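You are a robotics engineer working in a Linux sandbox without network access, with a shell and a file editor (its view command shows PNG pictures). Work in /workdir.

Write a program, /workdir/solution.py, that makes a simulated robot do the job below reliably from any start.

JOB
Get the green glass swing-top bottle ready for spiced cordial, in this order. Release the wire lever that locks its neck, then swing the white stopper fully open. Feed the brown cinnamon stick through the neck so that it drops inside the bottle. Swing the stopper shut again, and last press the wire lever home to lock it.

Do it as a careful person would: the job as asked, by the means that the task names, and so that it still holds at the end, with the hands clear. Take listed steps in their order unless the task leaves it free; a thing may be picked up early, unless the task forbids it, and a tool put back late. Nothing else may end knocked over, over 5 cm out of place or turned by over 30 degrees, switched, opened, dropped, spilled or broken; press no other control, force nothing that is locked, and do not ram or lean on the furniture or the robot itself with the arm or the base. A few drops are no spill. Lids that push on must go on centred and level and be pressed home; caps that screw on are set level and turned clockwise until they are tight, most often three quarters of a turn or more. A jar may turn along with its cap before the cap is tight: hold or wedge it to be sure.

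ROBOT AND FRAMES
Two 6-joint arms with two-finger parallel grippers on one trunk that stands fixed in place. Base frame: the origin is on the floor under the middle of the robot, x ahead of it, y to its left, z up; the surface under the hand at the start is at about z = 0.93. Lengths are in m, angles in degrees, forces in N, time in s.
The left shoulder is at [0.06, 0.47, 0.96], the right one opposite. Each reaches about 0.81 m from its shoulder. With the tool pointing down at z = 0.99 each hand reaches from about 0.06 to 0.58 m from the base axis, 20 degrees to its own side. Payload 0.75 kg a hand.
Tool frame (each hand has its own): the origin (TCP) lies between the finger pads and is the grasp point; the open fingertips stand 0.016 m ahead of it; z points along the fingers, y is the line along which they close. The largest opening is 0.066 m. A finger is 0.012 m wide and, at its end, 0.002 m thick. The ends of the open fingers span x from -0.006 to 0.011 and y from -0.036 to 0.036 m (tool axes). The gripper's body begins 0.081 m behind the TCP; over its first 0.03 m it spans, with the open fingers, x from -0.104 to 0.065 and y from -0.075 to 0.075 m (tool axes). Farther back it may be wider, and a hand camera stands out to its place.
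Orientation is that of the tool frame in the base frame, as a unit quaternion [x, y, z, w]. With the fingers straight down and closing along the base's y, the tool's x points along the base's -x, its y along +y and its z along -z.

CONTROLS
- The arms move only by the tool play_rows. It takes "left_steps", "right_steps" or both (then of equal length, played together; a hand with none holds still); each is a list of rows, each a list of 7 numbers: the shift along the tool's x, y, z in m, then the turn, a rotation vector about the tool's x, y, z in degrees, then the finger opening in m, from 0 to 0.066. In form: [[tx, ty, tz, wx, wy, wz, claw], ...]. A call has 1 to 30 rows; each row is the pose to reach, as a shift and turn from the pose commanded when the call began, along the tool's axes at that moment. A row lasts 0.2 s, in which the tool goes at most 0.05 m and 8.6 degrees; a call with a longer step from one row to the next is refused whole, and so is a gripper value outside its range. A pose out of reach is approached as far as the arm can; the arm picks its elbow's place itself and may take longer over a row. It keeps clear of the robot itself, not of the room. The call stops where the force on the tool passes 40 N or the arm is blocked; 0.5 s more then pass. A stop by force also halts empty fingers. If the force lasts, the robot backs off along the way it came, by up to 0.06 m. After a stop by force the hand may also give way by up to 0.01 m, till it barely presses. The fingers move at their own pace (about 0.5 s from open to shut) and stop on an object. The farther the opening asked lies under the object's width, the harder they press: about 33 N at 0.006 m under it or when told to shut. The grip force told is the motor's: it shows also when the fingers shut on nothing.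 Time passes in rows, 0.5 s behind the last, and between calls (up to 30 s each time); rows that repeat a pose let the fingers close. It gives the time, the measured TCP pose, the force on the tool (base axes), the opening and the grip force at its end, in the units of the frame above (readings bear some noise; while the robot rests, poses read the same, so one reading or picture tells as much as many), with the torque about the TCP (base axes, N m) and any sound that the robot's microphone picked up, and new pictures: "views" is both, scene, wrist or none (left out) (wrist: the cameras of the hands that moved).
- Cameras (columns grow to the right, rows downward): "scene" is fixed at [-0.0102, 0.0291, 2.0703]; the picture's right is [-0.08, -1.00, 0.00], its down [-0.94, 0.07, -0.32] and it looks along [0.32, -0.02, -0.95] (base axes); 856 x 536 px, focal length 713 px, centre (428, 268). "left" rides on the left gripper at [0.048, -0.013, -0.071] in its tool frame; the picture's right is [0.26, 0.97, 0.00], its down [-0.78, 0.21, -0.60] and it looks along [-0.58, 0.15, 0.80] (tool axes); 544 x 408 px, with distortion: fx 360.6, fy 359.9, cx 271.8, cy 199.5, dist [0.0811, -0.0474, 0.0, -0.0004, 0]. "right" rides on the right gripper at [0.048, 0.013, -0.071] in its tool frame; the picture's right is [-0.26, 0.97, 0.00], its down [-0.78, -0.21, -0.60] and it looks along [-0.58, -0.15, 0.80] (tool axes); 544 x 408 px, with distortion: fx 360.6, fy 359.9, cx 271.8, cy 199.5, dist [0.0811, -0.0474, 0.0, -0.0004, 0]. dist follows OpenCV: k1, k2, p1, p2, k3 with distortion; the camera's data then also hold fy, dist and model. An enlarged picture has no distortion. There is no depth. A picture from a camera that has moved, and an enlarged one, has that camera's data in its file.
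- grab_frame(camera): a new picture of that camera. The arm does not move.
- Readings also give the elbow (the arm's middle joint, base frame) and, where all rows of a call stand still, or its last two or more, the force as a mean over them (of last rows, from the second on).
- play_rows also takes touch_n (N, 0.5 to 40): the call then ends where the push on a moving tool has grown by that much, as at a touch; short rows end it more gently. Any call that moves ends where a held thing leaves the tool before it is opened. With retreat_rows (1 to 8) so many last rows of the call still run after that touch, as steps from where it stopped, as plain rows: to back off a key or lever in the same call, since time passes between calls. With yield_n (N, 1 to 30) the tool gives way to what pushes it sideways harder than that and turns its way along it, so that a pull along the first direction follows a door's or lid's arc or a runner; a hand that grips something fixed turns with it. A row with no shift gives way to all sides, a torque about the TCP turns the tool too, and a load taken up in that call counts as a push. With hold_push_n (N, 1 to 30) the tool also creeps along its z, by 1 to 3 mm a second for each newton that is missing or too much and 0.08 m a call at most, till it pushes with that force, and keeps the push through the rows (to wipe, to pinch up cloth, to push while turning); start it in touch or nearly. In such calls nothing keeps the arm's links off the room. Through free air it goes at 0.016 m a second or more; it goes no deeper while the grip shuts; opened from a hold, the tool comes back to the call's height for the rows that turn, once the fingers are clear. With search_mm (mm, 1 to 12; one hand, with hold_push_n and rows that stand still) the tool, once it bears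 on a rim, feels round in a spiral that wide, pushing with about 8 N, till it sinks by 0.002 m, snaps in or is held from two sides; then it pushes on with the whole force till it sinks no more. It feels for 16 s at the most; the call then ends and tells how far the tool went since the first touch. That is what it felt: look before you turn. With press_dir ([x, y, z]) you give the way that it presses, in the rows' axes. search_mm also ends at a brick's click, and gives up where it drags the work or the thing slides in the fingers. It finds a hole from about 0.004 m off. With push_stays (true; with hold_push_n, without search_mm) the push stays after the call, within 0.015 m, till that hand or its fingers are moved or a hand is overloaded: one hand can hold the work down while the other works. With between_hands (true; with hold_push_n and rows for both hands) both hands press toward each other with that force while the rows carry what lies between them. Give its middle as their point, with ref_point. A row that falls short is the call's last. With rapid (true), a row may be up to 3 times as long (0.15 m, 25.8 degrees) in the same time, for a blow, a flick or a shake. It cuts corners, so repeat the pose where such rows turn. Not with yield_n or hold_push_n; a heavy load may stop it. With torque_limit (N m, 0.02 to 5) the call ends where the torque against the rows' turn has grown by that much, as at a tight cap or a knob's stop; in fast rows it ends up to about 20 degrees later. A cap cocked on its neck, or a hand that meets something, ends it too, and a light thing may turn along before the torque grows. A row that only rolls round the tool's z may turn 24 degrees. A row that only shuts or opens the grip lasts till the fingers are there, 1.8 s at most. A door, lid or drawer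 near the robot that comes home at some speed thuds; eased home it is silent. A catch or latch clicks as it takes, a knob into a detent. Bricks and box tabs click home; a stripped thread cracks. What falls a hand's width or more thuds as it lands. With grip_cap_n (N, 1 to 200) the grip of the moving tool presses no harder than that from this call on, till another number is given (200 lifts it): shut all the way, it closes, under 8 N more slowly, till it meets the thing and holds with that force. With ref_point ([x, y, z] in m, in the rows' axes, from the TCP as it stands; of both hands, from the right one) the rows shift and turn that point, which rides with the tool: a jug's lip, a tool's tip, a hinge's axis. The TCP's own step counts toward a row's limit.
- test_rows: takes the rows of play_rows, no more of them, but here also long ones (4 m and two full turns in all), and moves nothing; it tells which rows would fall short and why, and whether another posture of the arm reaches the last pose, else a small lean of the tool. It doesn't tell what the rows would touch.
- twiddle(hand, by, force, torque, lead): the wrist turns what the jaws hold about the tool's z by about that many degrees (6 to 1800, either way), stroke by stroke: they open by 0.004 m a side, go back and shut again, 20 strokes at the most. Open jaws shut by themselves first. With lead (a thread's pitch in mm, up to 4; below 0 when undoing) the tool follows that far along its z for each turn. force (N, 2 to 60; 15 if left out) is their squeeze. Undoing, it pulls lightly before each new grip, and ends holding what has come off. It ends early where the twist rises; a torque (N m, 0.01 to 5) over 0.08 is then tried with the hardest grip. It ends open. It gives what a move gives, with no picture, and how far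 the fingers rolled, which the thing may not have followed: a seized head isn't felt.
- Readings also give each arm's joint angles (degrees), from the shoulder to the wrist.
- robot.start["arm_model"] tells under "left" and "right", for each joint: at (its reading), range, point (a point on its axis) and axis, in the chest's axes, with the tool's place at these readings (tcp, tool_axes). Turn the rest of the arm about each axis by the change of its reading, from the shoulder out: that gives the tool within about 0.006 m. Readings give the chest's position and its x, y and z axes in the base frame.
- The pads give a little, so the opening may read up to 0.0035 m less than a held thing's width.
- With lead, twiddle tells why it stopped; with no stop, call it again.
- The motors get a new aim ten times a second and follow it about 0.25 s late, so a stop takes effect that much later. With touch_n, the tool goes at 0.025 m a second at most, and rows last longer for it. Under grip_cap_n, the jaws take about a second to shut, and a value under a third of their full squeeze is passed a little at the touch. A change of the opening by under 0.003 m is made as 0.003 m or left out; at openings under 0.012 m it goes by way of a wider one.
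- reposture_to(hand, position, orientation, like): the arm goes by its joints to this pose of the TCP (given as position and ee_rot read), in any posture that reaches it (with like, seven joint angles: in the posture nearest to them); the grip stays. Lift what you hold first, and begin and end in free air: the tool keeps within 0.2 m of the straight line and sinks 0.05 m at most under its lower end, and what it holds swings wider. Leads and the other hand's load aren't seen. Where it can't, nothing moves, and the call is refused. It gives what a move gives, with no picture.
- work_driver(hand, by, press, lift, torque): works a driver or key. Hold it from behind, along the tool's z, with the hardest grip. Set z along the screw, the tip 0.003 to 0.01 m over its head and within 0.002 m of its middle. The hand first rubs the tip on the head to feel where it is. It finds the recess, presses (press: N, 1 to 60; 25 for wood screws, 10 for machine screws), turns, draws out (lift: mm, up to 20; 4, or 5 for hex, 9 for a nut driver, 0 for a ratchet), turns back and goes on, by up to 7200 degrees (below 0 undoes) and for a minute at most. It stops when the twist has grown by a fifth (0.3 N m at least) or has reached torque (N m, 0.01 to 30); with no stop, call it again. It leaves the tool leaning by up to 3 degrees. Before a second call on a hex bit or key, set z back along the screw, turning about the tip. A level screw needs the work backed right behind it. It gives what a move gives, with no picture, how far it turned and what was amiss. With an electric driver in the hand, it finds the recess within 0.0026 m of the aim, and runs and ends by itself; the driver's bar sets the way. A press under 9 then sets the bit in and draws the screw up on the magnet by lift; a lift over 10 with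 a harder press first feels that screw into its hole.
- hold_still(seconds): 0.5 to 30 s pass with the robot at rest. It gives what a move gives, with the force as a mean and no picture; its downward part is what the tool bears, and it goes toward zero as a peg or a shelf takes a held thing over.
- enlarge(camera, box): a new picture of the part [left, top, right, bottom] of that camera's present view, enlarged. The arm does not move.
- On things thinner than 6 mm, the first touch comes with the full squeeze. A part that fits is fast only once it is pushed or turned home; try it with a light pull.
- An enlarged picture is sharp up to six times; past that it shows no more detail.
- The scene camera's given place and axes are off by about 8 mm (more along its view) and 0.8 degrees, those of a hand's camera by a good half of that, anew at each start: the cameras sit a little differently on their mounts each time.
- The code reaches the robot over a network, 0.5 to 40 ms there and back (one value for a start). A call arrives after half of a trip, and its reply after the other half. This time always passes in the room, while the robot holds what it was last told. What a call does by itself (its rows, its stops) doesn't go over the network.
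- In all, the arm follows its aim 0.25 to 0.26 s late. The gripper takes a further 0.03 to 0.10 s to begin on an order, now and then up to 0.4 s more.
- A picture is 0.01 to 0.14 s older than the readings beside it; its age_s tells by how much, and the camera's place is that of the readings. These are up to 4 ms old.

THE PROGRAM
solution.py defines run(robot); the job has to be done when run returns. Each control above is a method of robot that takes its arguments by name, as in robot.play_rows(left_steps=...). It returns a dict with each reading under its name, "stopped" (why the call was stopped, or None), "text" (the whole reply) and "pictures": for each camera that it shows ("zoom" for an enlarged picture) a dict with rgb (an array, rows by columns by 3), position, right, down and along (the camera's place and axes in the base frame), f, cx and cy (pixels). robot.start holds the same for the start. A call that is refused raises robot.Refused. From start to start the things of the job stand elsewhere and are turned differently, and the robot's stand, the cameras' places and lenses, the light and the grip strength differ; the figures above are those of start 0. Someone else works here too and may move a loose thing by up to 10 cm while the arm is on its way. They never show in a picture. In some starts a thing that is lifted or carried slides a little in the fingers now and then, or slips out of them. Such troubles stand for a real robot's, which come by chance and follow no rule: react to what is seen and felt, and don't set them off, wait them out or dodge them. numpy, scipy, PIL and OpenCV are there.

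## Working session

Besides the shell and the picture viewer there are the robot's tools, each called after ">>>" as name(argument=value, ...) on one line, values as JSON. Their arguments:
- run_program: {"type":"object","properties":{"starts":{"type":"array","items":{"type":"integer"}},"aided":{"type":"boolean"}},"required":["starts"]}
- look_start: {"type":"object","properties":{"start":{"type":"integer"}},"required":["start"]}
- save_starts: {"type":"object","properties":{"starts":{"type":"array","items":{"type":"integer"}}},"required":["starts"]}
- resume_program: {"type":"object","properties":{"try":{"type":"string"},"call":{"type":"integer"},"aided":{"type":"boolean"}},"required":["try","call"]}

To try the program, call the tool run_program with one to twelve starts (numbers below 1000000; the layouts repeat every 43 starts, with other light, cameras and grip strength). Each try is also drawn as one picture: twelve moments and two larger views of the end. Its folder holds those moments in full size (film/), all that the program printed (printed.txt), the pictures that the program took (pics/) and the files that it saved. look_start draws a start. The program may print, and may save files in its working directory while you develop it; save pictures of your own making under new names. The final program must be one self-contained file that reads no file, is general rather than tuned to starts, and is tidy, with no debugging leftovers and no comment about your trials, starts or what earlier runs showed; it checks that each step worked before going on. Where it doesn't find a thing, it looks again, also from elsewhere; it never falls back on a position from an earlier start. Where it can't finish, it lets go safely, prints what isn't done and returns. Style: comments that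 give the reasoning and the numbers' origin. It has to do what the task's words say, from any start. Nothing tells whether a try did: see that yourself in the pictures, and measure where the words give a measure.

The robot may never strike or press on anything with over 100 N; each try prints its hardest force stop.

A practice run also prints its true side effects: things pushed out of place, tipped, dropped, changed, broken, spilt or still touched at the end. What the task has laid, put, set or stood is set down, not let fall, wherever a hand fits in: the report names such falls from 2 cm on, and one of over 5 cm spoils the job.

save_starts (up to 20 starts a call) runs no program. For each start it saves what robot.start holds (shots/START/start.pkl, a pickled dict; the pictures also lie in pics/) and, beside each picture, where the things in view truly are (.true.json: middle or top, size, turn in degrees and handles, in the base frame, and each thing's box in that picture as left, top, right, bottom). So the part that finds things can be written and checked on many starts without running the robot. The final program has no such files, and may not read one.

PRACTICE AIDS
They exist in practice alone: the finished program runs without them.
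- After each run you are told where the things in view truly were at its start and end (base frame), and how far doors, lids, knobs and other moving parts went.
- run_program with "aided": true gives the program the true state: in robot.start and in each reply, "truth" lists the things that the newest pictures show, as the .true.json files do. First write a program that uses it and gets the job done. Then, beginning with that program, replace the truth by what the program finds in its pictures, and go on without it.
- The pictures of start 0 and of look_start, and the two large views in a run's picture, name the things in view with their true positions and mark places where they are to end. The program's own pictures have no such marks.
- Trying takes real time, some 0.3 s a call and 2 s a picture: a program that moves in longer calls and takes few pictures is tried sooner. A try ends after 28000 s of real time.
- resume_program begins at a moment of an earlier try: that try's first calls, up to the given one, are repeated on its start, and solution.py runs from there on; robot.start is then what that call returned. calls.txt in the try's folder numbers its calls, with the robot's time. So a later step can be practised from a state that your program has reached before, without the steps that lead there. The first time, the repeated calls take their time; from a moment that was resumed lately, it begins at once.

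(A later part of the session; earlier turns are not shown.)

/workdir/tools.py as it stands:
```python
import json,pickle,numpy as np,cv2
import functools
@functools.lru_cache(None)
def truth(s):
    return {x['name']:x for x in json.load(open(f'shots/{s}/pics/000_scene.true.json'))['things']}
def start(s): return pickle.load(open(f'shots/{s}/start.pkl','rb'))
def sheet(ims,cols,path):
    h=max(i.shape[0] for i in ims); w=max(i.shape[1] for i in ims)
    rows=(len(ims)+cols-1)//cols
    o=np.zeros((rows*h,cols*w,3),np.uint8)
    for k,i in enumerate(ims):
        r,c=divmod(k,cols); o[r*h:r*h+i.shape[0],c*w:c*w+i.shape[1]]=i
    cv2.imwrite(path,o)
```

View /workdir/tmp/a.png

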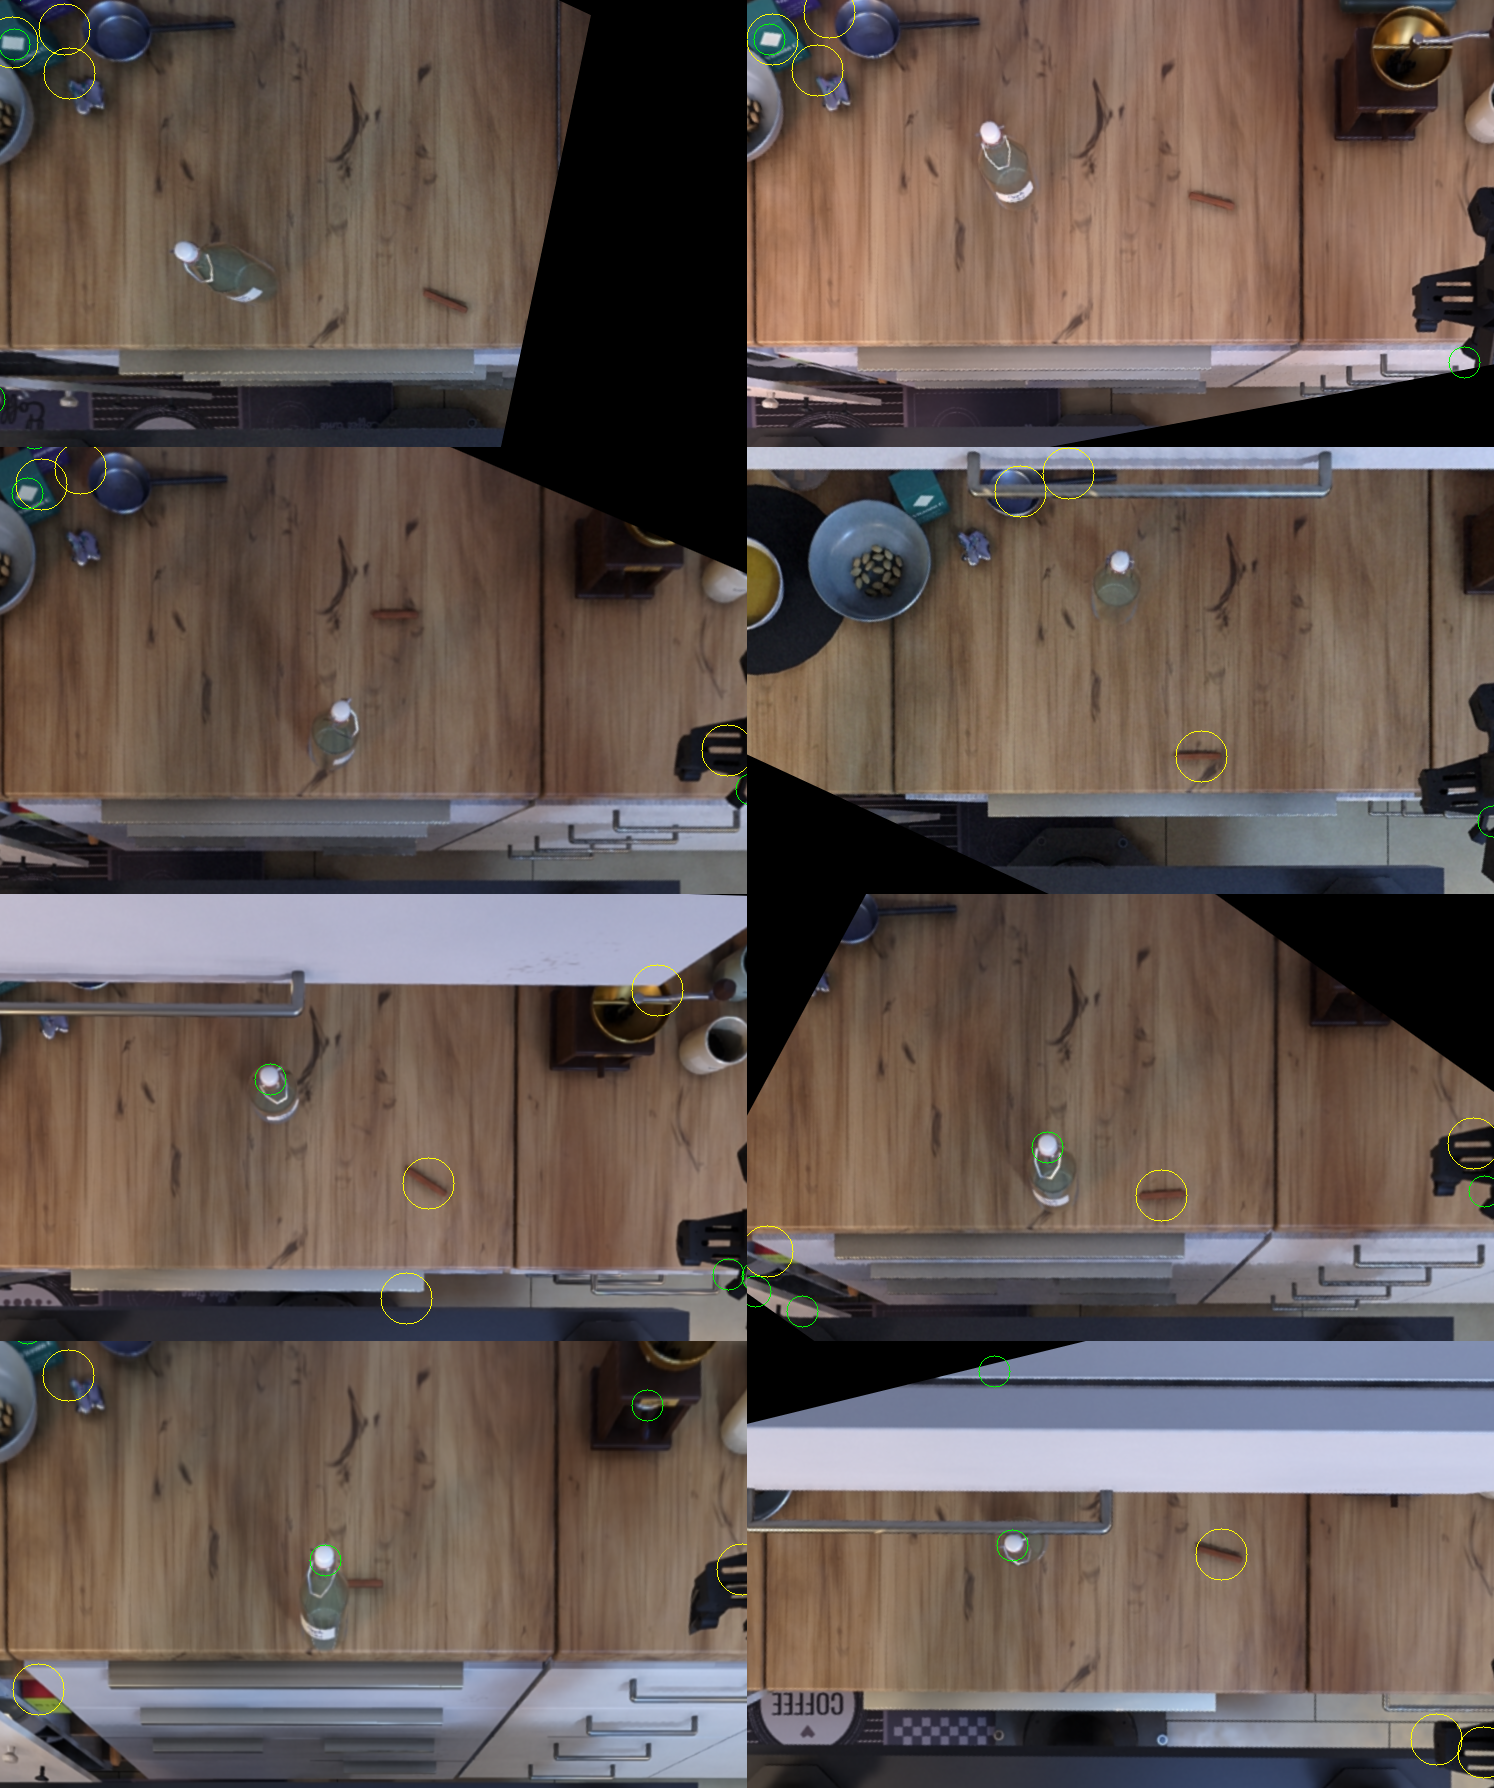

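```bash
cd /workdir; ls; wc -l core.py dbg.py solution.py; cat core.py
```

```text
__pycache__
bundle.py
core.py
dbg.py
fing.py
fing2.py
lib.py
pics
runs
shots
solution.py
start0
t1.py
t2.py
tmp
tools.py
tune.py
  605 core.py
   83 dbg.py
   62 solution.py
  750 total
import cv2
import numpy as np
from scipy.ndimage import map_coordinates
from scipy.optimize import least_squares
from scipy.spatial.transform import Rotation

MM = 0.001
UP = np.array([0.0, 0.0, 1.0])
COUNTER_Z = 0.93
FULL_GAP = 0.066
RING_Z = COUNTER_Z + 0.2065
RING_R, RING_TUBE = 12.3 * MM, 0.8 * MM
CAP_R, CAP_H = 11.3 * MM, 14.5 * MM
NECK_R = 13.5 * MM
LEVER_WIRE = np.array([[1.0, 15.9, -17.3], [14.4, 15.1, -26.5], [27.0, 6.7, -40.9],
                       [27.0, -6.7, -40.9], [14.4, -15.1, -26.5], [1.0, -15.9, -17.3]]) * MM
BAIL_WIRE = np.array([[-12.0, 17.2, -17.2], [0, 16.8, 9.7], [0, -16.8, 9.7], [-12.0, -17.2, -17.2]]) * MM
LEVER_HINGE = np.array([0, 0, -17.0]) * MM
STOPPER_HINGE = np.array([-17.0, 0, -2.5]) * MM
LEVER_OPEN, STOPPER_OPEN = 60.0, 130.0


class Trouble(Exception):
    """A step that could not be done."""


def unit(v):
    v = np.asarray(v, float)
    return v / np.linalg.norm(v, axis=-1, keepdims=True)


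def wrap(angle):
    return (angle + 180.0) % 360.0 - 180.0


def turn(axis, angle):
    return Rotation.from_rotvec(np.asarray(axis, float) * angle, degrees=True).as_matrix()


def heading(v):
    return float(np.degrees(np.arctan2(v[1], v[0])))


def level(azimuth):
    return np.array([np.cos(np.radians(azimuth)), np.sin(np.radians(azimuth)), 0.0])


def tool_axes(azimuth, pitch, roll=0.0):
    """Fingers toward azimuth, pitched down by pitch; at roll 0 they close level, camera underneath."""
    z = level(azimuth) * np.cos(np.radians(pitch)) - UP * np.sin(np.radians(pitch))
    y = level(azimuth + 90)
    return np.column_stack([np.cross(y, z), y, z]) @ turn(UP, roll)


def swung(points, hinge, angle):
    """Points of the lever or the stopper (bottle axes) once it has opened by angle."""
    return (np.asarray(points) - hinge) @ turn([0, -1, 0], angle).T + hinge


class View:
    """A picture with its camera: axes holds right, down and along as columns."""

    def __init__(self, pic, position=None, axes=None):
        self.rgb = pic["rgb"]
        self.position = np.asarray(pic["position"], float) if position is None else position
        self.axes = np.column_stack([pic["right"], pic["down"], pic["along"]]) if axes is None else axes
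        self.f = np.array([pic["f"], pic.get("fy", pic["f"])])
        self.centre = np.array([pic["cx"], pic["cy"]])
        self.dist = pic.get("dist")
        self.size = np.array(self.rgb.shape[1::-1])

    def pixel(self, d):
        xy = d[..., :2] / np.maximum(d[..., 2:], 1e-3)
        if self.dist is not None:
            r2 = np.minimum((xy ** 2).sum(-1, keepdims=True), 1.5)
            xy = xy * (1 + r2 * (self.dist[0] + r2 * self.dist[1]))
        return self.centre + self.f * xy

    def project(self, points):
        return self.pixel((np.asarray(points) - self.position) @ self.axes)

    def ray(self, uv):
        xy = (np.asarray(uv, float) - self.centre) / self.f
        return np.concatenate([xy, np.ones_like(xy[..., :1])], -1) @ self.axes.T

    def on_level(self, uv, z):
        d = self.ray(uv)
        return self.position + d * ((z - self.position[2]) / d[..., 2:])

    def depth(self, point):
        return float((point - self.position) @ self.axes[:, 2])

    def scale(self, point):
        """Pixels a metre at that point."""
        return self.f[0] / max(self.depth(point), 0.02)

    def inside(self, uv, margin=0):
        return np.all((uv >= margin) & (uv <= self.size - 1 - margin), -1)

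    def smooth(self, sigma):
        return cv2.GaussianBlur(self.rgb.astype(np.float32), (0, 0), sigma)


def sample(image, uv):
    if image.ndim == 3:
        return np.stack([sample(image[..., k], uv) for k in range(image.shape[2])], -1)
    return map_coordinates(image, [uv[..., 1], uv[..., 0]], order=1, mode="nearest")


def across(t):
    t = unit(t)
    return np.stack([t[..., 1], -t[..., 0]], -1)


def redness(rgb):
    return (rgb[..., 0] - np.maximum(rgb[..., 1], rgb[..., 2])) / (rgb[..., 0] + 15)


# ---------------------------------------------------------------- fingers

FINGER_OUTLINE = np.array([[12.5, 13.6, -10.0], [7.9, 0.4, 16.0], [-2.2, 0.0, 15.1], [-11.4, 2.6, -10.0]]) * MM
TIP = np.array([2.8, 0.0, 16.0]) * MM


def nominal_mount(name):
    side = 1 if name == "right" else -1
    along = unit([-0.5765, -0.153 * side, 0.8025])
    right = np.array([-0.2565 * side, 0.9665, 0.0])
    right = unit(right - along * (right @ along))
    return np.array([0.048, 0.0125 * side, -0.071]), np.column_stack([right, np.cross(along, right), along])


def fit_mount(pic, name, gap):
    view = View(pic)
    place, axes = nominal_mount(name)
    points, runs = [], []
    for side in (-1, 1):
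        corners = (FINGER_OUTLINE + [0, gap / 2, 0]) * [1, side, 1]
        for a, b, t in zip(corners, corners[1:], (np.linspace(0, .92, 14), np.linspace(.2, .8, 7), np.linspace(.08, 1, 14))):
            points.append(a + (b - a) * t[:, None])
            runs.append(np.tile(unit(a - b) * side * MM, (len(t), 1)))
    points, runs = np.vstack(points), np.vstack(runs)

    def pixels(x, pts=points):
        return view.pixel((pts - place - x[:3] * MM) @ axes @ turn(x[3:], 1))

    x = np.zeros(6)
    out = across(pixels(x, points + runs) - pixels(x))
    steps = np.arange(-16.0, 16.1)
    shifts = np.stack(np.meshgrid(steps, steps, steps[::2]), -1).reshape(-1, 3) @ axes.T
    uv = view.pixel((points[::2] - place - shifts[:, None] * MM) @ axes)
    light = np.log(view.smooth(1.5).max(2) + 10)
    step = sample(light, uv + 3 * out[::2]) - sample(light, uv - 3 * out[::2])
    x[:3] = shifts[np.clip(step, -0.5, 0.5).mean(1).argmax()]
    light = view.smooth(0.8).max(2)
    for reach in (7, 4, 2.5):
        offs = np.arange(-reach, reach + 0.01, 0.25)
        line = pixels(x)[:, None] + out[:, None] * offs[:, None]
        rise = sample(light, line + out[:, None]) - sample(light, line - out[:, None])
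        edge, weight = line[np.arange(len(line)), rise.argmax(1)], np.clip(rise.max(1) / 15, 0, 1)
        fit = least_squares(lambda x: np.r_[weight * ((pixels(x) - edge) * out).sum(1), x[3:] / 0.5],
                            x, loss="soft_l1", f_scale=0.7)
        x = fit.x
    share = np.mean((np.abs(fit.fun[:-3]) < 1.2) & (weight > 0.5))
    return place + x[:3] * MM, axes @ turn(x[3:], 1), share


# ---------------------------------------------------------------- gasket

def circle(centre, normal, radius, count):
    a = unit(np.cross(normal, [0.8, 0.6, 0.0] if abs(normal[2]) > 0.5 else UP))
    t = np.linspace(0, 2 * np.pi, count, endpoint=False)[:, None]
    return centre + radius * (np.cos(t) * a + np.sin(t) * np.cross(normal, a))


# ---------------------------------------------------------------- wires

def wire_points(corners, spacing=1.5 * MM):
    points, runs = [], []
    for a, b in zip(corners, corners[1:]):
        count = int(np.linalg.norm(b - a) / spacing)
        points.append(a + (b - a) * ((np.arange(count) + 0.5) / count)[:, None])
        runs.append(np.tile(unit(b - a) * MM, (count, 1)))
    return np.vstack(points), np.vstack(runs)


def upright(normal):
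    """The least turn that takes straight up to this direction."""
    return Rotation.align_vectors([normal], [UP])[0].as_matrix()


# ---------------------------------------------------------------- whole bottle

CAP_PROFILE = np.array([[11.9, 0.8], [11.1, 11.2], [10.3, 12.8], [8.4, 14.2], [3.0, 15.4]]) * MM
GLASS_PROFILE = np.array([[14.0, -2.0], [13.2, -24.0], [33.6, -89.2], [33.6, -150.0]]) * MM
GASKET = np.array([12.2, 0.7]) * MM
WIRE_HALF = np.array([0.8]) * MM
PIVOT = np.array([0, 0, -10.0]) * MM
PART_WEIGHT = {"red": 1.5, "gasket": 1.0, "cap": 1.5, "lever": 1.0, "bail": 1.0, "glass": 1.0}


class Bottle:
    """The bottle's pose (origin at the seated gasket, x toward the lever) and its two hinge angles."""

    def __init__(self, origin, axes, lever=0.0, stopper=0.0):
        self.origin, self.axes, self.lever, self.stopper = origin, axes, lever, stopper
        self.match, self.score = {}, 0.0

    def at(self, point):
        return self.origin + np.asarray(point) @ self.axes.T

    def moved(self, shift=0.0, spin=np.eye(3), about=None):
        about = self.at(PIVOT) if about is None else about
        return Bottle(about + spin @ (self.origin - about) + shift, spin @ self.axes, self.lever, self.stopper)

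    @property
    def facing(self):
        return heading(self.axes[:, 0])


def cap_outline(eye):
    """The cap's silhouette seen from eye (stopper's axes), less the part that borders on the gasket."""
    points = np.vstack([circle(UP * z, UP, r, 60) for r, z in CAP_PROFILE])
    sight = unit(UP * CAP_H / 2 - eye)
    flat = unit(points - eye) @ circle(np.zeros(3), sight, 1.0, 4)[:2].T
    hull = points[cv2.convexHull(flat.astype(np.float32), returnPoints=False)[:, 0]]
    hull = np.vstack([hull, hull[:1]])
    along = np.r_[0, np.cumsum(np.linalg.norm(np.diff(hull, axis=0), axis=1))]
    t = np.arange(0, along[-1], 1.2 * MM)
    points = np.stack([np.interp(t, along, hull[:, k]) for k in range(3)], 1)
    runs = unit(np.roll(points, -1, 0) - np.roll(points, 1, 0)) * MM
    from_below = np.linalg.norm((points + (eye - points) * (points[:, 2] / (points[:, 2] - eye[2]))[:, None])[:, :2], axis=1)
    keep = (points[:, 2] > 2 * MM) & ((eye[2] > 0) | (from_below > GASKET[0] + 0.5 * MM))
    return points[keep], runs[keep]


def gasket_outline(eye):
    """The gasket's rims that show from eye (stopper's axes), and the middle of its red side."""
    out = circle(np.zeros(3), UP, 1.0, 56)
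    runs, rim = np.cross(UP, out) * MM, out * GASKET[0]
    near = ((eye - rim) * out).sum(1) > 0
    lower, upper = rim - UP * GASKET[1], rim + UP * GASKET[1]
    free = ~behind_cap(upper, eye)
    low, high = near | (eye[2] < 0), near | (free & (eye[2] > 0))
    red = np.where(near[:, None], rim, upper) - out * 0.3 * MM
    return (np.vstack([lower[low], upper[high]]), np.vstack([runs[low], runs[high]])), (red[high], runs[high])


def glass_outline(eye):
    """The two sides of neck, shoulder and body, as far as they have a silhouette from eye."""
    points, runs = [np.zeros((0, 3))], [np.zeros((0, 3))]
    for (r0, z0), (r1, z1) in zip(GLASS_PROFILE, GLASS_PROFILE[1:]):
        cosine = (r0 + (r1 - r0) * (eye[2] - z0) / (z1 - z0)) / np.hypot(eye[0], eye[1])
        for side in (-1, 1) if abs(cosine) < 0.9 else ():
            out = level(heading(eye) + side * np.degrees(np.arccos(cosine)))
            p, d = wire_points(np.array([out * r0 + UP * z0, out * r1 + UP * z1]), 2.0 * MM)
            points.append(p)
            runs.append(d)
    return np.vstack(points), np.vstack(runs)


def wire_outline(corners, eye):
    points, runs = wire_points(corners, 2 * MM)
    side = np.cross(runs, unit(points - eye))
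    keep = np.linalg.norm(side, axis=1) > 0.3 * MM
    side = unit(side[keep]) * WIRE_HALF
    return np.vstack([points[keep] + side, points[keep] - side]), np.vstack([runs[keep]] * 2)


def behind_cap(points, eye):
    path = points[:, None] + unit(eye - points)[:, None] * np.arange(0, 70, 2)[:, None] * MM
    return ((np.hypot(path[..., 0], path[..., 1]) < CAP_R + 0.5 * MM) & (path[..., 2] > -MM) & (path[..., 2] < CAP_H)).any(1)


def outlines(view, bottle):
    """What should show of the bottle: name -> (points in the bottle's axes, what each looks for in features())."""
    eye = (view.position - bottle.origin) @ bottle.axes
    to_stopper = lambda p: swung(p, STOPPER_HINGE, -bottle.stopper)
    parts = {"glass": glass_outline(eye), "lever": wire_outline(swung(LEVER_WIRE, LEVER_HINGE, bottle.lever), eye),
             "bail": wire_outline(swung(BAIL_WIRE, STOPPER_HINGE, bottle.stopper), eye)}
    for name, (points, runs) in parts.items():
        keep = ~behind_cap(to_stopper(points), to_stopper(eye))
        parts[name] = points[keep], runs[keep]
    for name, (points, runs) in zip(("cap", "gasket", "red"), (cap_outline(to_stopper(eye)), *gasket_outline(to_stopper(eye)))):
        parts[name] = swung(points, STOPPER_HINGE, bottle.stopper), swung(runs, 0, bottle.stopper)
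    shown = {}
    for name, (points, runs) in parts.items():
        uv = view.project(bottle.at(points))
        run = (view.project(bottle.at(points + runs)) - uv) / (view.scale(bottle.origin) * MM)
        length = np.linalg.norm(run, axis=1) + 1e-6
        tx, ty = run.T / length
        wanted = np.stack([0 * tx, 0 * tx, 1 + 0 * tx] if name == "red" else [ty * ty - tx * tx, -2 * tx * ty, 0 * tx], 1)
< truncated lines 332-356 >
...all.shape[:2])[::-1], -1) + 0.5) / shrink - 0.5
    points, wanted = (np.vstack(v) for v in zip(*outlines(view, guess).values()))
    near = points[:, 2] > -60 * MM
    steps = int(np.ceil(0.7 * reach / depth / 0.05))
    half, tried, scores = 90, [], []
    for stretch in np.linspace(-0.7, 0.7, 2 * steps + 1) * reach / depth:
        for roll in (-lean, 0, lean) if lean > 2.5 else (0,):
            tried.append(guess.moved((pivot - view.position) * stretch, turn(unit(pivot - view.position), roll)))
            uv = np.round((view.project(tried[-1].at(points[near])) - middle) * shrink + half).astype(int).clip(0, 2 * half)
            stencil = np.zeros((2 * half + 1, 2 * half + 1, 3), np.float32)
            np.add.at(stencil, (uv[:, 1], uv[:, 0]), wanted[near])
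            scores.append(sum(cv2.filter2D(small[..., k], -1, stencil[..., k], borderType=cv2.BORDER_CONSTANT) for k in range(3)))
    score, which = np.max(scores, 0), np.argmax(scores, 0)
    score[np.linalg.norm(at - middle, axis=-1) > reach / MM * px] = -np.inf
    found, best = [], score.max()
    while len(found) < count and score.max() > 0.75 * best:
        k = np.unravel_index(score.argmax(), score.shape)
        pose = tried[which[k]]
        found.append(pose.moved(view.position + view.ray(at[k]) * view.depth(pose.at(PIVOT)) - pose.at(PIVOT)))
        score[np.linalg.norm(at - at[k], axis=-1) < 3 * px] = -np.inf
    return found


def look_up(image, uv):
    uv = uv.astype(np.float32)
    return cv2.remap(image, uv[..., 0], uv[..., 1], cv2.INTER_LINEAR, borderMode=cv2.BORDER_CONSTANT)


def refine(view, field, bottle, spread):
    """Cross-entropy search for the pose whose outlines lie best on the picture's edges."""
    rng = np.random.default_rng(0)
    px = view.scale(bottle.origin) * MM
    sight = unit(bottle.origin - view.position)
    shift_axes = np.vstack([circle(np.zeros(3), sight, 1.0, 4)[:2], sight]) * MM
    spread, first = np.array(spread, float), bottle

    def poses(x):
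        axes = Rotation.from_rotvec(x[:, 3:6], degrees=True).as_matrix() @ first.axes
        return first.at(PIVOT) + x[:, :3] @ shift_axes - axes @ PIVOT, axes, first.lever + x[:, 6], first.stopper + x[:, 7]

    def matches(x):
        origin, axes, lever, stopper = poses(x)
        out = {}
        for name, (points, wanted) in parts.items():
            hinge, angle = {"lever": (LEVER_HINGE, lever - drawn.lever), "glass": (np.zeros(3), 0 * lever)}.get(
                name, (STOPPER_HINGE, stopper - drawn.stopper))
            swing = axes @ Rotation.from_rotvec(np.outer(angle, [0, -1, 0]), degrees=True).as_matrix()
            uv = view.project((origin + axes @ hinge)[:, None] + (points - hinge) @ swing.transpose(0, 2, 1))
            out[name] = look_up(blurred, uv).reshape(len(x), -1) @ wanted.ravel()
        return out

    mean, cover = np.zeros(8), np.diag(spread ** 2)
    for blur, rounds in ((0.8, 5), (0.4, 5), (0.2, 7)):
        blurred = cv2.GaussianBlur(field, (0, 0), max(blur * px, 0.6))
        drawn, parts = bottle, outlines(view, bottle)
        for _ in range(rounds):
            x = mean + rng.standard_normal((300, 8)) @ np.linalg.cholesky(cover + np.diag((0.02 * spread) ** 2 + 1e-12)).T
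            score = sum(matches(x).values()) - 0.5 * ((x / (spread + 1e-5)) ** 2).sum(1)
            best = x[np.argsort(-score)[:30]]
            cover = 0.35 * cover + 0.65 * (best - mean).T @ (best - mean) / len(best)
            mean = best.mean(0)
        bottle = Bottle(*(v[0] for v in poses(mean[None])))
    found = matches(mean[None])
    most = {name: np.linalg.norm(wanted, axis=1).sum() for name, (_, wanted) in parts.items()}
    bottle.match = {name: float(found[name][0] / most[name]) for name in parts}
    bottle.score = float(sum(found.values())[0] / sum(most.values()))
    return bottle


def fit_bottle(view, guess, reach, lean=4.0, lever=1.0, stopper=0.5):
    field = features(view, view.scale(guess.origin) * MM)
    spread = [1.2, 1.2, min(0.4 * reach / MM, 5), lean, lean, max(lean, 3), lever, stopper]
    fits = [refine(view, field, pose, spread) for pose in scan(view, field, guess, reach, lean, 3)]
    return max(fits, key=lambda b: b.score, default=None)


# ---------------------------------------------------------------- searching the counter

STICK_SIZE = np.array([70.0, 10.0, 8.0]) * MM
PLAN_STEP = 1.5 * MM
PLAN = np.stack(np.meshgrid(np.arange(0.15, 0.82, PLAN_STEP), np.arange(-0.62, 0.5, PLAN_STEP), indexing="ij"), -1)


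def plan_view(view, z):
    """The picture laid flat on the level z, and where that level is in the picture at all."""
    points = np.dstack([PLAN, np.full(PLAN.shape[:2], z)])
    uv = view.project(points)
    seen = view.inside(uv) & ((points - view.position) @ view.axes[:, 2] > 0.03)
    return look_up(view.smooth(0.7), uv), seen


def peaks(score, count, apart):
    score, found = score.copy(), []
    for _ in range(count):
        k = np.unravel_index(score.argmax(), score.shape)
        found.append((float(score[k]), k))
        score[np.linalg.norm(PLAN - PLAN[k], axis=-1) < apart] = -np.inf
    return found


def patch_mean(image, mask):
    return cv2.filter2D(image, -1, (mask / mask.sum()).astype(np.float32), borderType=cv2.BORDER_REPLICATE)


OFFSETS = (np.stack(np.indices((65, 65)), -1) - 32) * PLAN_STEP


def cap_candidates(view):
    """Places where a white spot of the cap's size is lighter than what lies around it."""
    rgb, seen = plan_view(view, RING_Z + 0.7 * CAP_H)
    white = np.log(rgb.min(2) + 20)
    radius, angle = np.linalg.norm(OFFSETS, axis=-1), np.arctan2(OFFSETS[..., 1], OFFSETS[..., 0])
    sectors = [np.cos(angle - a) > 0.75 for a in np.arange(6) * np.pi / 3]
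    inner = np.min([patch_mean(white, s & (radius < 9 * MM)) for s in sectors], 0)
    outer = np.sort([patch_mean(white, s & (radius > 15 * MM) & (radius < 21 * MM)) for s in sectors], 0)
    score = np.where(seen, inner - outer[3:5].mean(0), -np.inf)
    return [(s, np.r_[PLAN[k], RING_Z]) for s, k in peaks(score, 6, 0.03) if s > 0.05]


def stick_candidates(view):
    """Places and headings where a bar of the stick's size is redder than both its sides and both its ends."""
    rgb, seen = plan_view(view, COUNTER_Z + 0.6 * STICK_SIZE[2])
    red = redness(rgb)
    headings, scores = np.arange(0, 180, 7.5), []
    for azimuth in headings:
        u, v = OFFSETS @ level(azimuth)[:2] / MM, OFFSETS @ level(azimuth + 90)[:2] / MM
        bar = np.minimum(*(patch_mean(red, (abs(v) < 3.5) & (abs(u - mid) < 15)) for mid in (-16, 16)))
        sides = np.maximum(*(patch_mean(red, (abs(v - mid) < 2.5) & (abs(u) < 33)) for mid in (-12, 12)))
        ends = np.maximum(*(patch_mean(red, (abs(v) < 4) & (abs(u - mid) < 3)) for mid in (-44, 44)))
        scores.append(bar - np.maximum(sides, (sides + ends) / 2))
    score, best = np.where(seen, np.max(scores, 0), -np.inf), np.argmax(scores, 0)
    return [(s, np.r_[PLAN[k], COUNTER_Z + STICK_SIZE[2] / 2], headings[best[k]]) for s, k in peaks(score, 4, 0.04) if s > 0.03]


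# ---------------------------------------------------------------- arms

FRICTION = np.array([0.1, 0.75, 0, 0.33, 0.12, 0.15, 0.1])
WEIGHT = np.array([300.0, 300.0, 300.0, 1.0, 1.0, 1.0])


class Hand:
    def __init__(self, robot, name):
        self.robot, self.name = robot, name
        self.sag, self.side = np.array([0, 0.5, 0, 0.1, 0, -0.2, 0]), np.zeros(7)
        self.droop = np.eye(3)
        self.lens = robot.start["pictures"][name]
        self.cam_place, self.cam_axes = nominal_mount(name)
        model = robot.start["arm_model"][name]
        chest = np.array(robot.start["chest position"])
        self.shoulder, elbow, wrist = (chest + model["point"][k] for k in (1, 3, 5))
        self.upper, self.fore = elbow - self.shoulder, wrist - elbow
        self.tool_length = np.linalg.norm(chest + model["tcp"] - wrist)
        self.at, self.limits = np.array(model["at"]), np.array(model["range"])
        self.pivots, self.spindles = chest + model["point"], np.array(model["axis"])
        self.tcp, self.tcp_axes = chest + model["tcp"], Rotation.from_matrix(np.transpose(model["tool_axes"])).as_matrix()
        self.read(robot.start)
        self.aim_p, self.aim_R, self.aim_gap = self.p, self.R, FULL_GAP
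        self.home = self.goal = self.q

    def read(self, reply):
        self.reply = reply
        self.p = np.array(reply[self.name + "_position"])
        self.R = Rotation.from_quat(reply[self.name + "_ee_rot"]).as_matrix()
        self.gap = reply[self.name + "_finger_gap"]
        self.force = np.array(reply[self.name + "_wrist_force"])
        self.q = self.solve(self.p, self.R, np.array(reply[self.name + "_joint angles"]))

    def postures(self, p, R):
        """Both elbow-up joint sets for a pose (wrist flipped or not); none if it is out of reach."""
        a, b = np.linalg.norm(self.upper), np.linalg.norm(self.fore)
        w = p - R[:, 2] * self.tool_length - self.shoulder
        d = np.linalg.norm(w)
        if d > a + b - 0.008:
            return []
        rise = lambda v: np.degrees(np.arctan2(v[2], v[0]))
        slope = np.degrees(np.arcsin(w[2] / d))
        upper = slope + np.degrees(np.arccos((a * a + d * d - b * b) / (2 * a * d)))
        fore = slope - np.degrees(np.arccos((b * b + d * d - a * a) / (2 * b * d)))
        wrist = (turn(UP, heading(w)) @ turn([0, -1, 0], fore)).T @ R @ np.array([[0, 0, -1], [0, 1, 0], [1, 0, 0]])
        twist, bend, roll = np.degrees([np.arctan2(wrist[1, 0], -wrist[2, 0]), np.arccos(np.clip(wrist[0, 0], -1, 1)),
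                                        np.arctan2(wrist[0, 1], wrist[0, 2])])
        side = 1 if self.name == "right" else -1
        lift = self.at[1] + rise(self.upper) - upper
        elbow = self.at[3] + upper - fore - rise(self.upper) + rise(self.fore)
        return [np.array([side * heading(w), lift, 0, elbow, wrap(side * twist + flip), sign * bend, wrap(side * roll + flip)])
                for flip, sign in ((0, 1), (180, -1))]

    def forward(self, q):
        """The tool's pose at these joint angles, and its Jacobian (m and degrees, per degree)."""
        R, shift, pivots, spindles = np.eye(3), np.zeros(3), [], []
        for pivot, spindle, change in zip(self.pivots, self.spindles, q - self.at):
            pivots.append(R @ pivot + shift)
            spindles.append(R @ spindle)
            R = R @ turn(spindle, change)
            shift = pivots[-1] - R @ pivot
        p = R @ self.tcp + shift
        return p, R @ self.tcp_axes, np.vstack([np.radians(np.cross(spindles, p - pivots)).T, np.transpose(spindles)])

    def solve(self, p, R, q):
        """The joint angles for a pose that lie next to q."""
        for _ in range(12):
            p0, R0, jacobian = self.forward(q)
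            miss = np.r_[p - p0, Rotation.from_matrix(R @ R0.T).as_rotvec(degrees=True)]
            step = np.linalg.lstsq(jacobian * WEIGHT[:, None], miss * WEIGHT, rcond=1e-3)[0]
            q = q + step * min(1.0, 20.0 / (np.abs(step).max() + 1e-9))
            if np.abs(step).max() < 0.01:
                break
        return q

    def play(self, poses, **options):
        for first in range(0, len(poses), 30):
            part = poses[first:first + 30]
            rows = [[float(v) for v in (*self.aim_R.T @ (p - self.aim_p),
                                        *Rotation.from_matrix(self.aim_R.T @ R).as_rotvec(degrees=True), gap)]
                    for p, R, gap in part]
            self.read(self.robot.play_rows(**{self.name + "_steps": rows}, **options))
            self.aim_p, self.aim_R, self.aim_gap = part[-1]
            if self.reply["stopped"]:
                print("STOP", self.reply["stopped"])
                self.goal = self.q
                self.aim_p, self.aim_R, _ = self.forward(self.q - self.sag + self.side * FRICTION)
                break
        return self.reply["stopped"]

    def follow(self, waypoints, gap=None, step=0.025, swing=5.0, rest=1, free=True, **options):
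        gap = self.aim_gap if gap is None else gap
        poses, q = [], self.q if free else self.goal
        p0, R0, _ = self.forward(q)
        for p, R in waypoints:
            rotvec = Rotation.from_matrix(R0.T @ R).as_rotvec(degrees=True)
            count = int(np.ceil(max(np.linalg.norm(p - p0) / step, np.linalg.norm(rotvec) / swing, 1e-6)))
            for t in np.arange(1, count + 1) / count:
                q, before = self.solve(p0 + (p - p0) * t, R0 @ turn(rotvec, t), q), q
                self.side = np.where(np.abs(q - before) > 0.04, np.sign(q - before), self.side)
                poses.append((*self.forward(q - self.sag + self.side * FRICTION)[:2], gap))
            p0, R0 = p, R
        self.goal = q
        stopped = self.play(poses + poses[-1:] * rest, **options)
        if free and not stopped:
            self.sag = self.sag + 0.8 * np.clip(self.q - self.goal, -1, 1)
        return stopped

    def move(self, p=None, R=None, **options):
        p0, R0, _ = self.forward(self.goal)
        return self.follow([(p0 if p is None else p, R0 if R is None else R)], **options)

    def settle(self, p, R=None, within=1.2 * MM, **options):
        stopped = self.move(p, R, **options)
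        log = [(self.p - p) * 1000]
        for _ in range(3):
            if stopped or np.linalg.norm(p - self.p) < within:
                break
            stopped = self.move()
            log.append((self.p - p) * 1000)
        print("   settle", *np.round(log, 1))
        return stopped

    def set_gap(self, gap, **options):
        return self.play([(self.aim_p, self.aim_R, gap)] * 3, **options)

    def reposture(self, p, R, like):
        p_aim, R_aim, _ = self.forward(like - self.sag)
        self.read(self.robot.reposture_to(hand=self.name, position=p_aim.tolist(),
                                          orientation=Rotation.from_matrix(R_aim).as_quat().tolist(), like=like.tolist()))
        self.aim_p, self.aim_R, self.goal = p_aim, R_aim, self.q

    def calibrate(self, pic):
        place, axes, share = fit_mount(pic, self.name, FULL_GAP)
        if share > 0.75:
            self.cam_place, self.cam_axes = place, axes
        return share

    def view_of(self, pic):
        R = self.droop @ self.R
        return View(pic, self.p + R @ self.cam_place, R @ self.cam_axes)

    def look(self, point, half):
        return self.view_of(enlarge(self.robot, self.name, self.view_of(self.lens), point, half))

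    def pose_for(self, point, R, on=TIP):
        return point - R @ on, self.droop.T @ R


def enlarge(robot, camera, view, point, half):
    reach = np.minimum(half * view.scale(point) * view.size / view.size[1], view.size / 2)
    middle = np.clip(view.project(point), reach, view.size - reach)
    box = [int(round(v)) for v in (*(middle - reach), *(middle + reach))]
    reply = robot.enlarge(camera=camera, box=box)
    return reply["pictures"]["zoom"]
```

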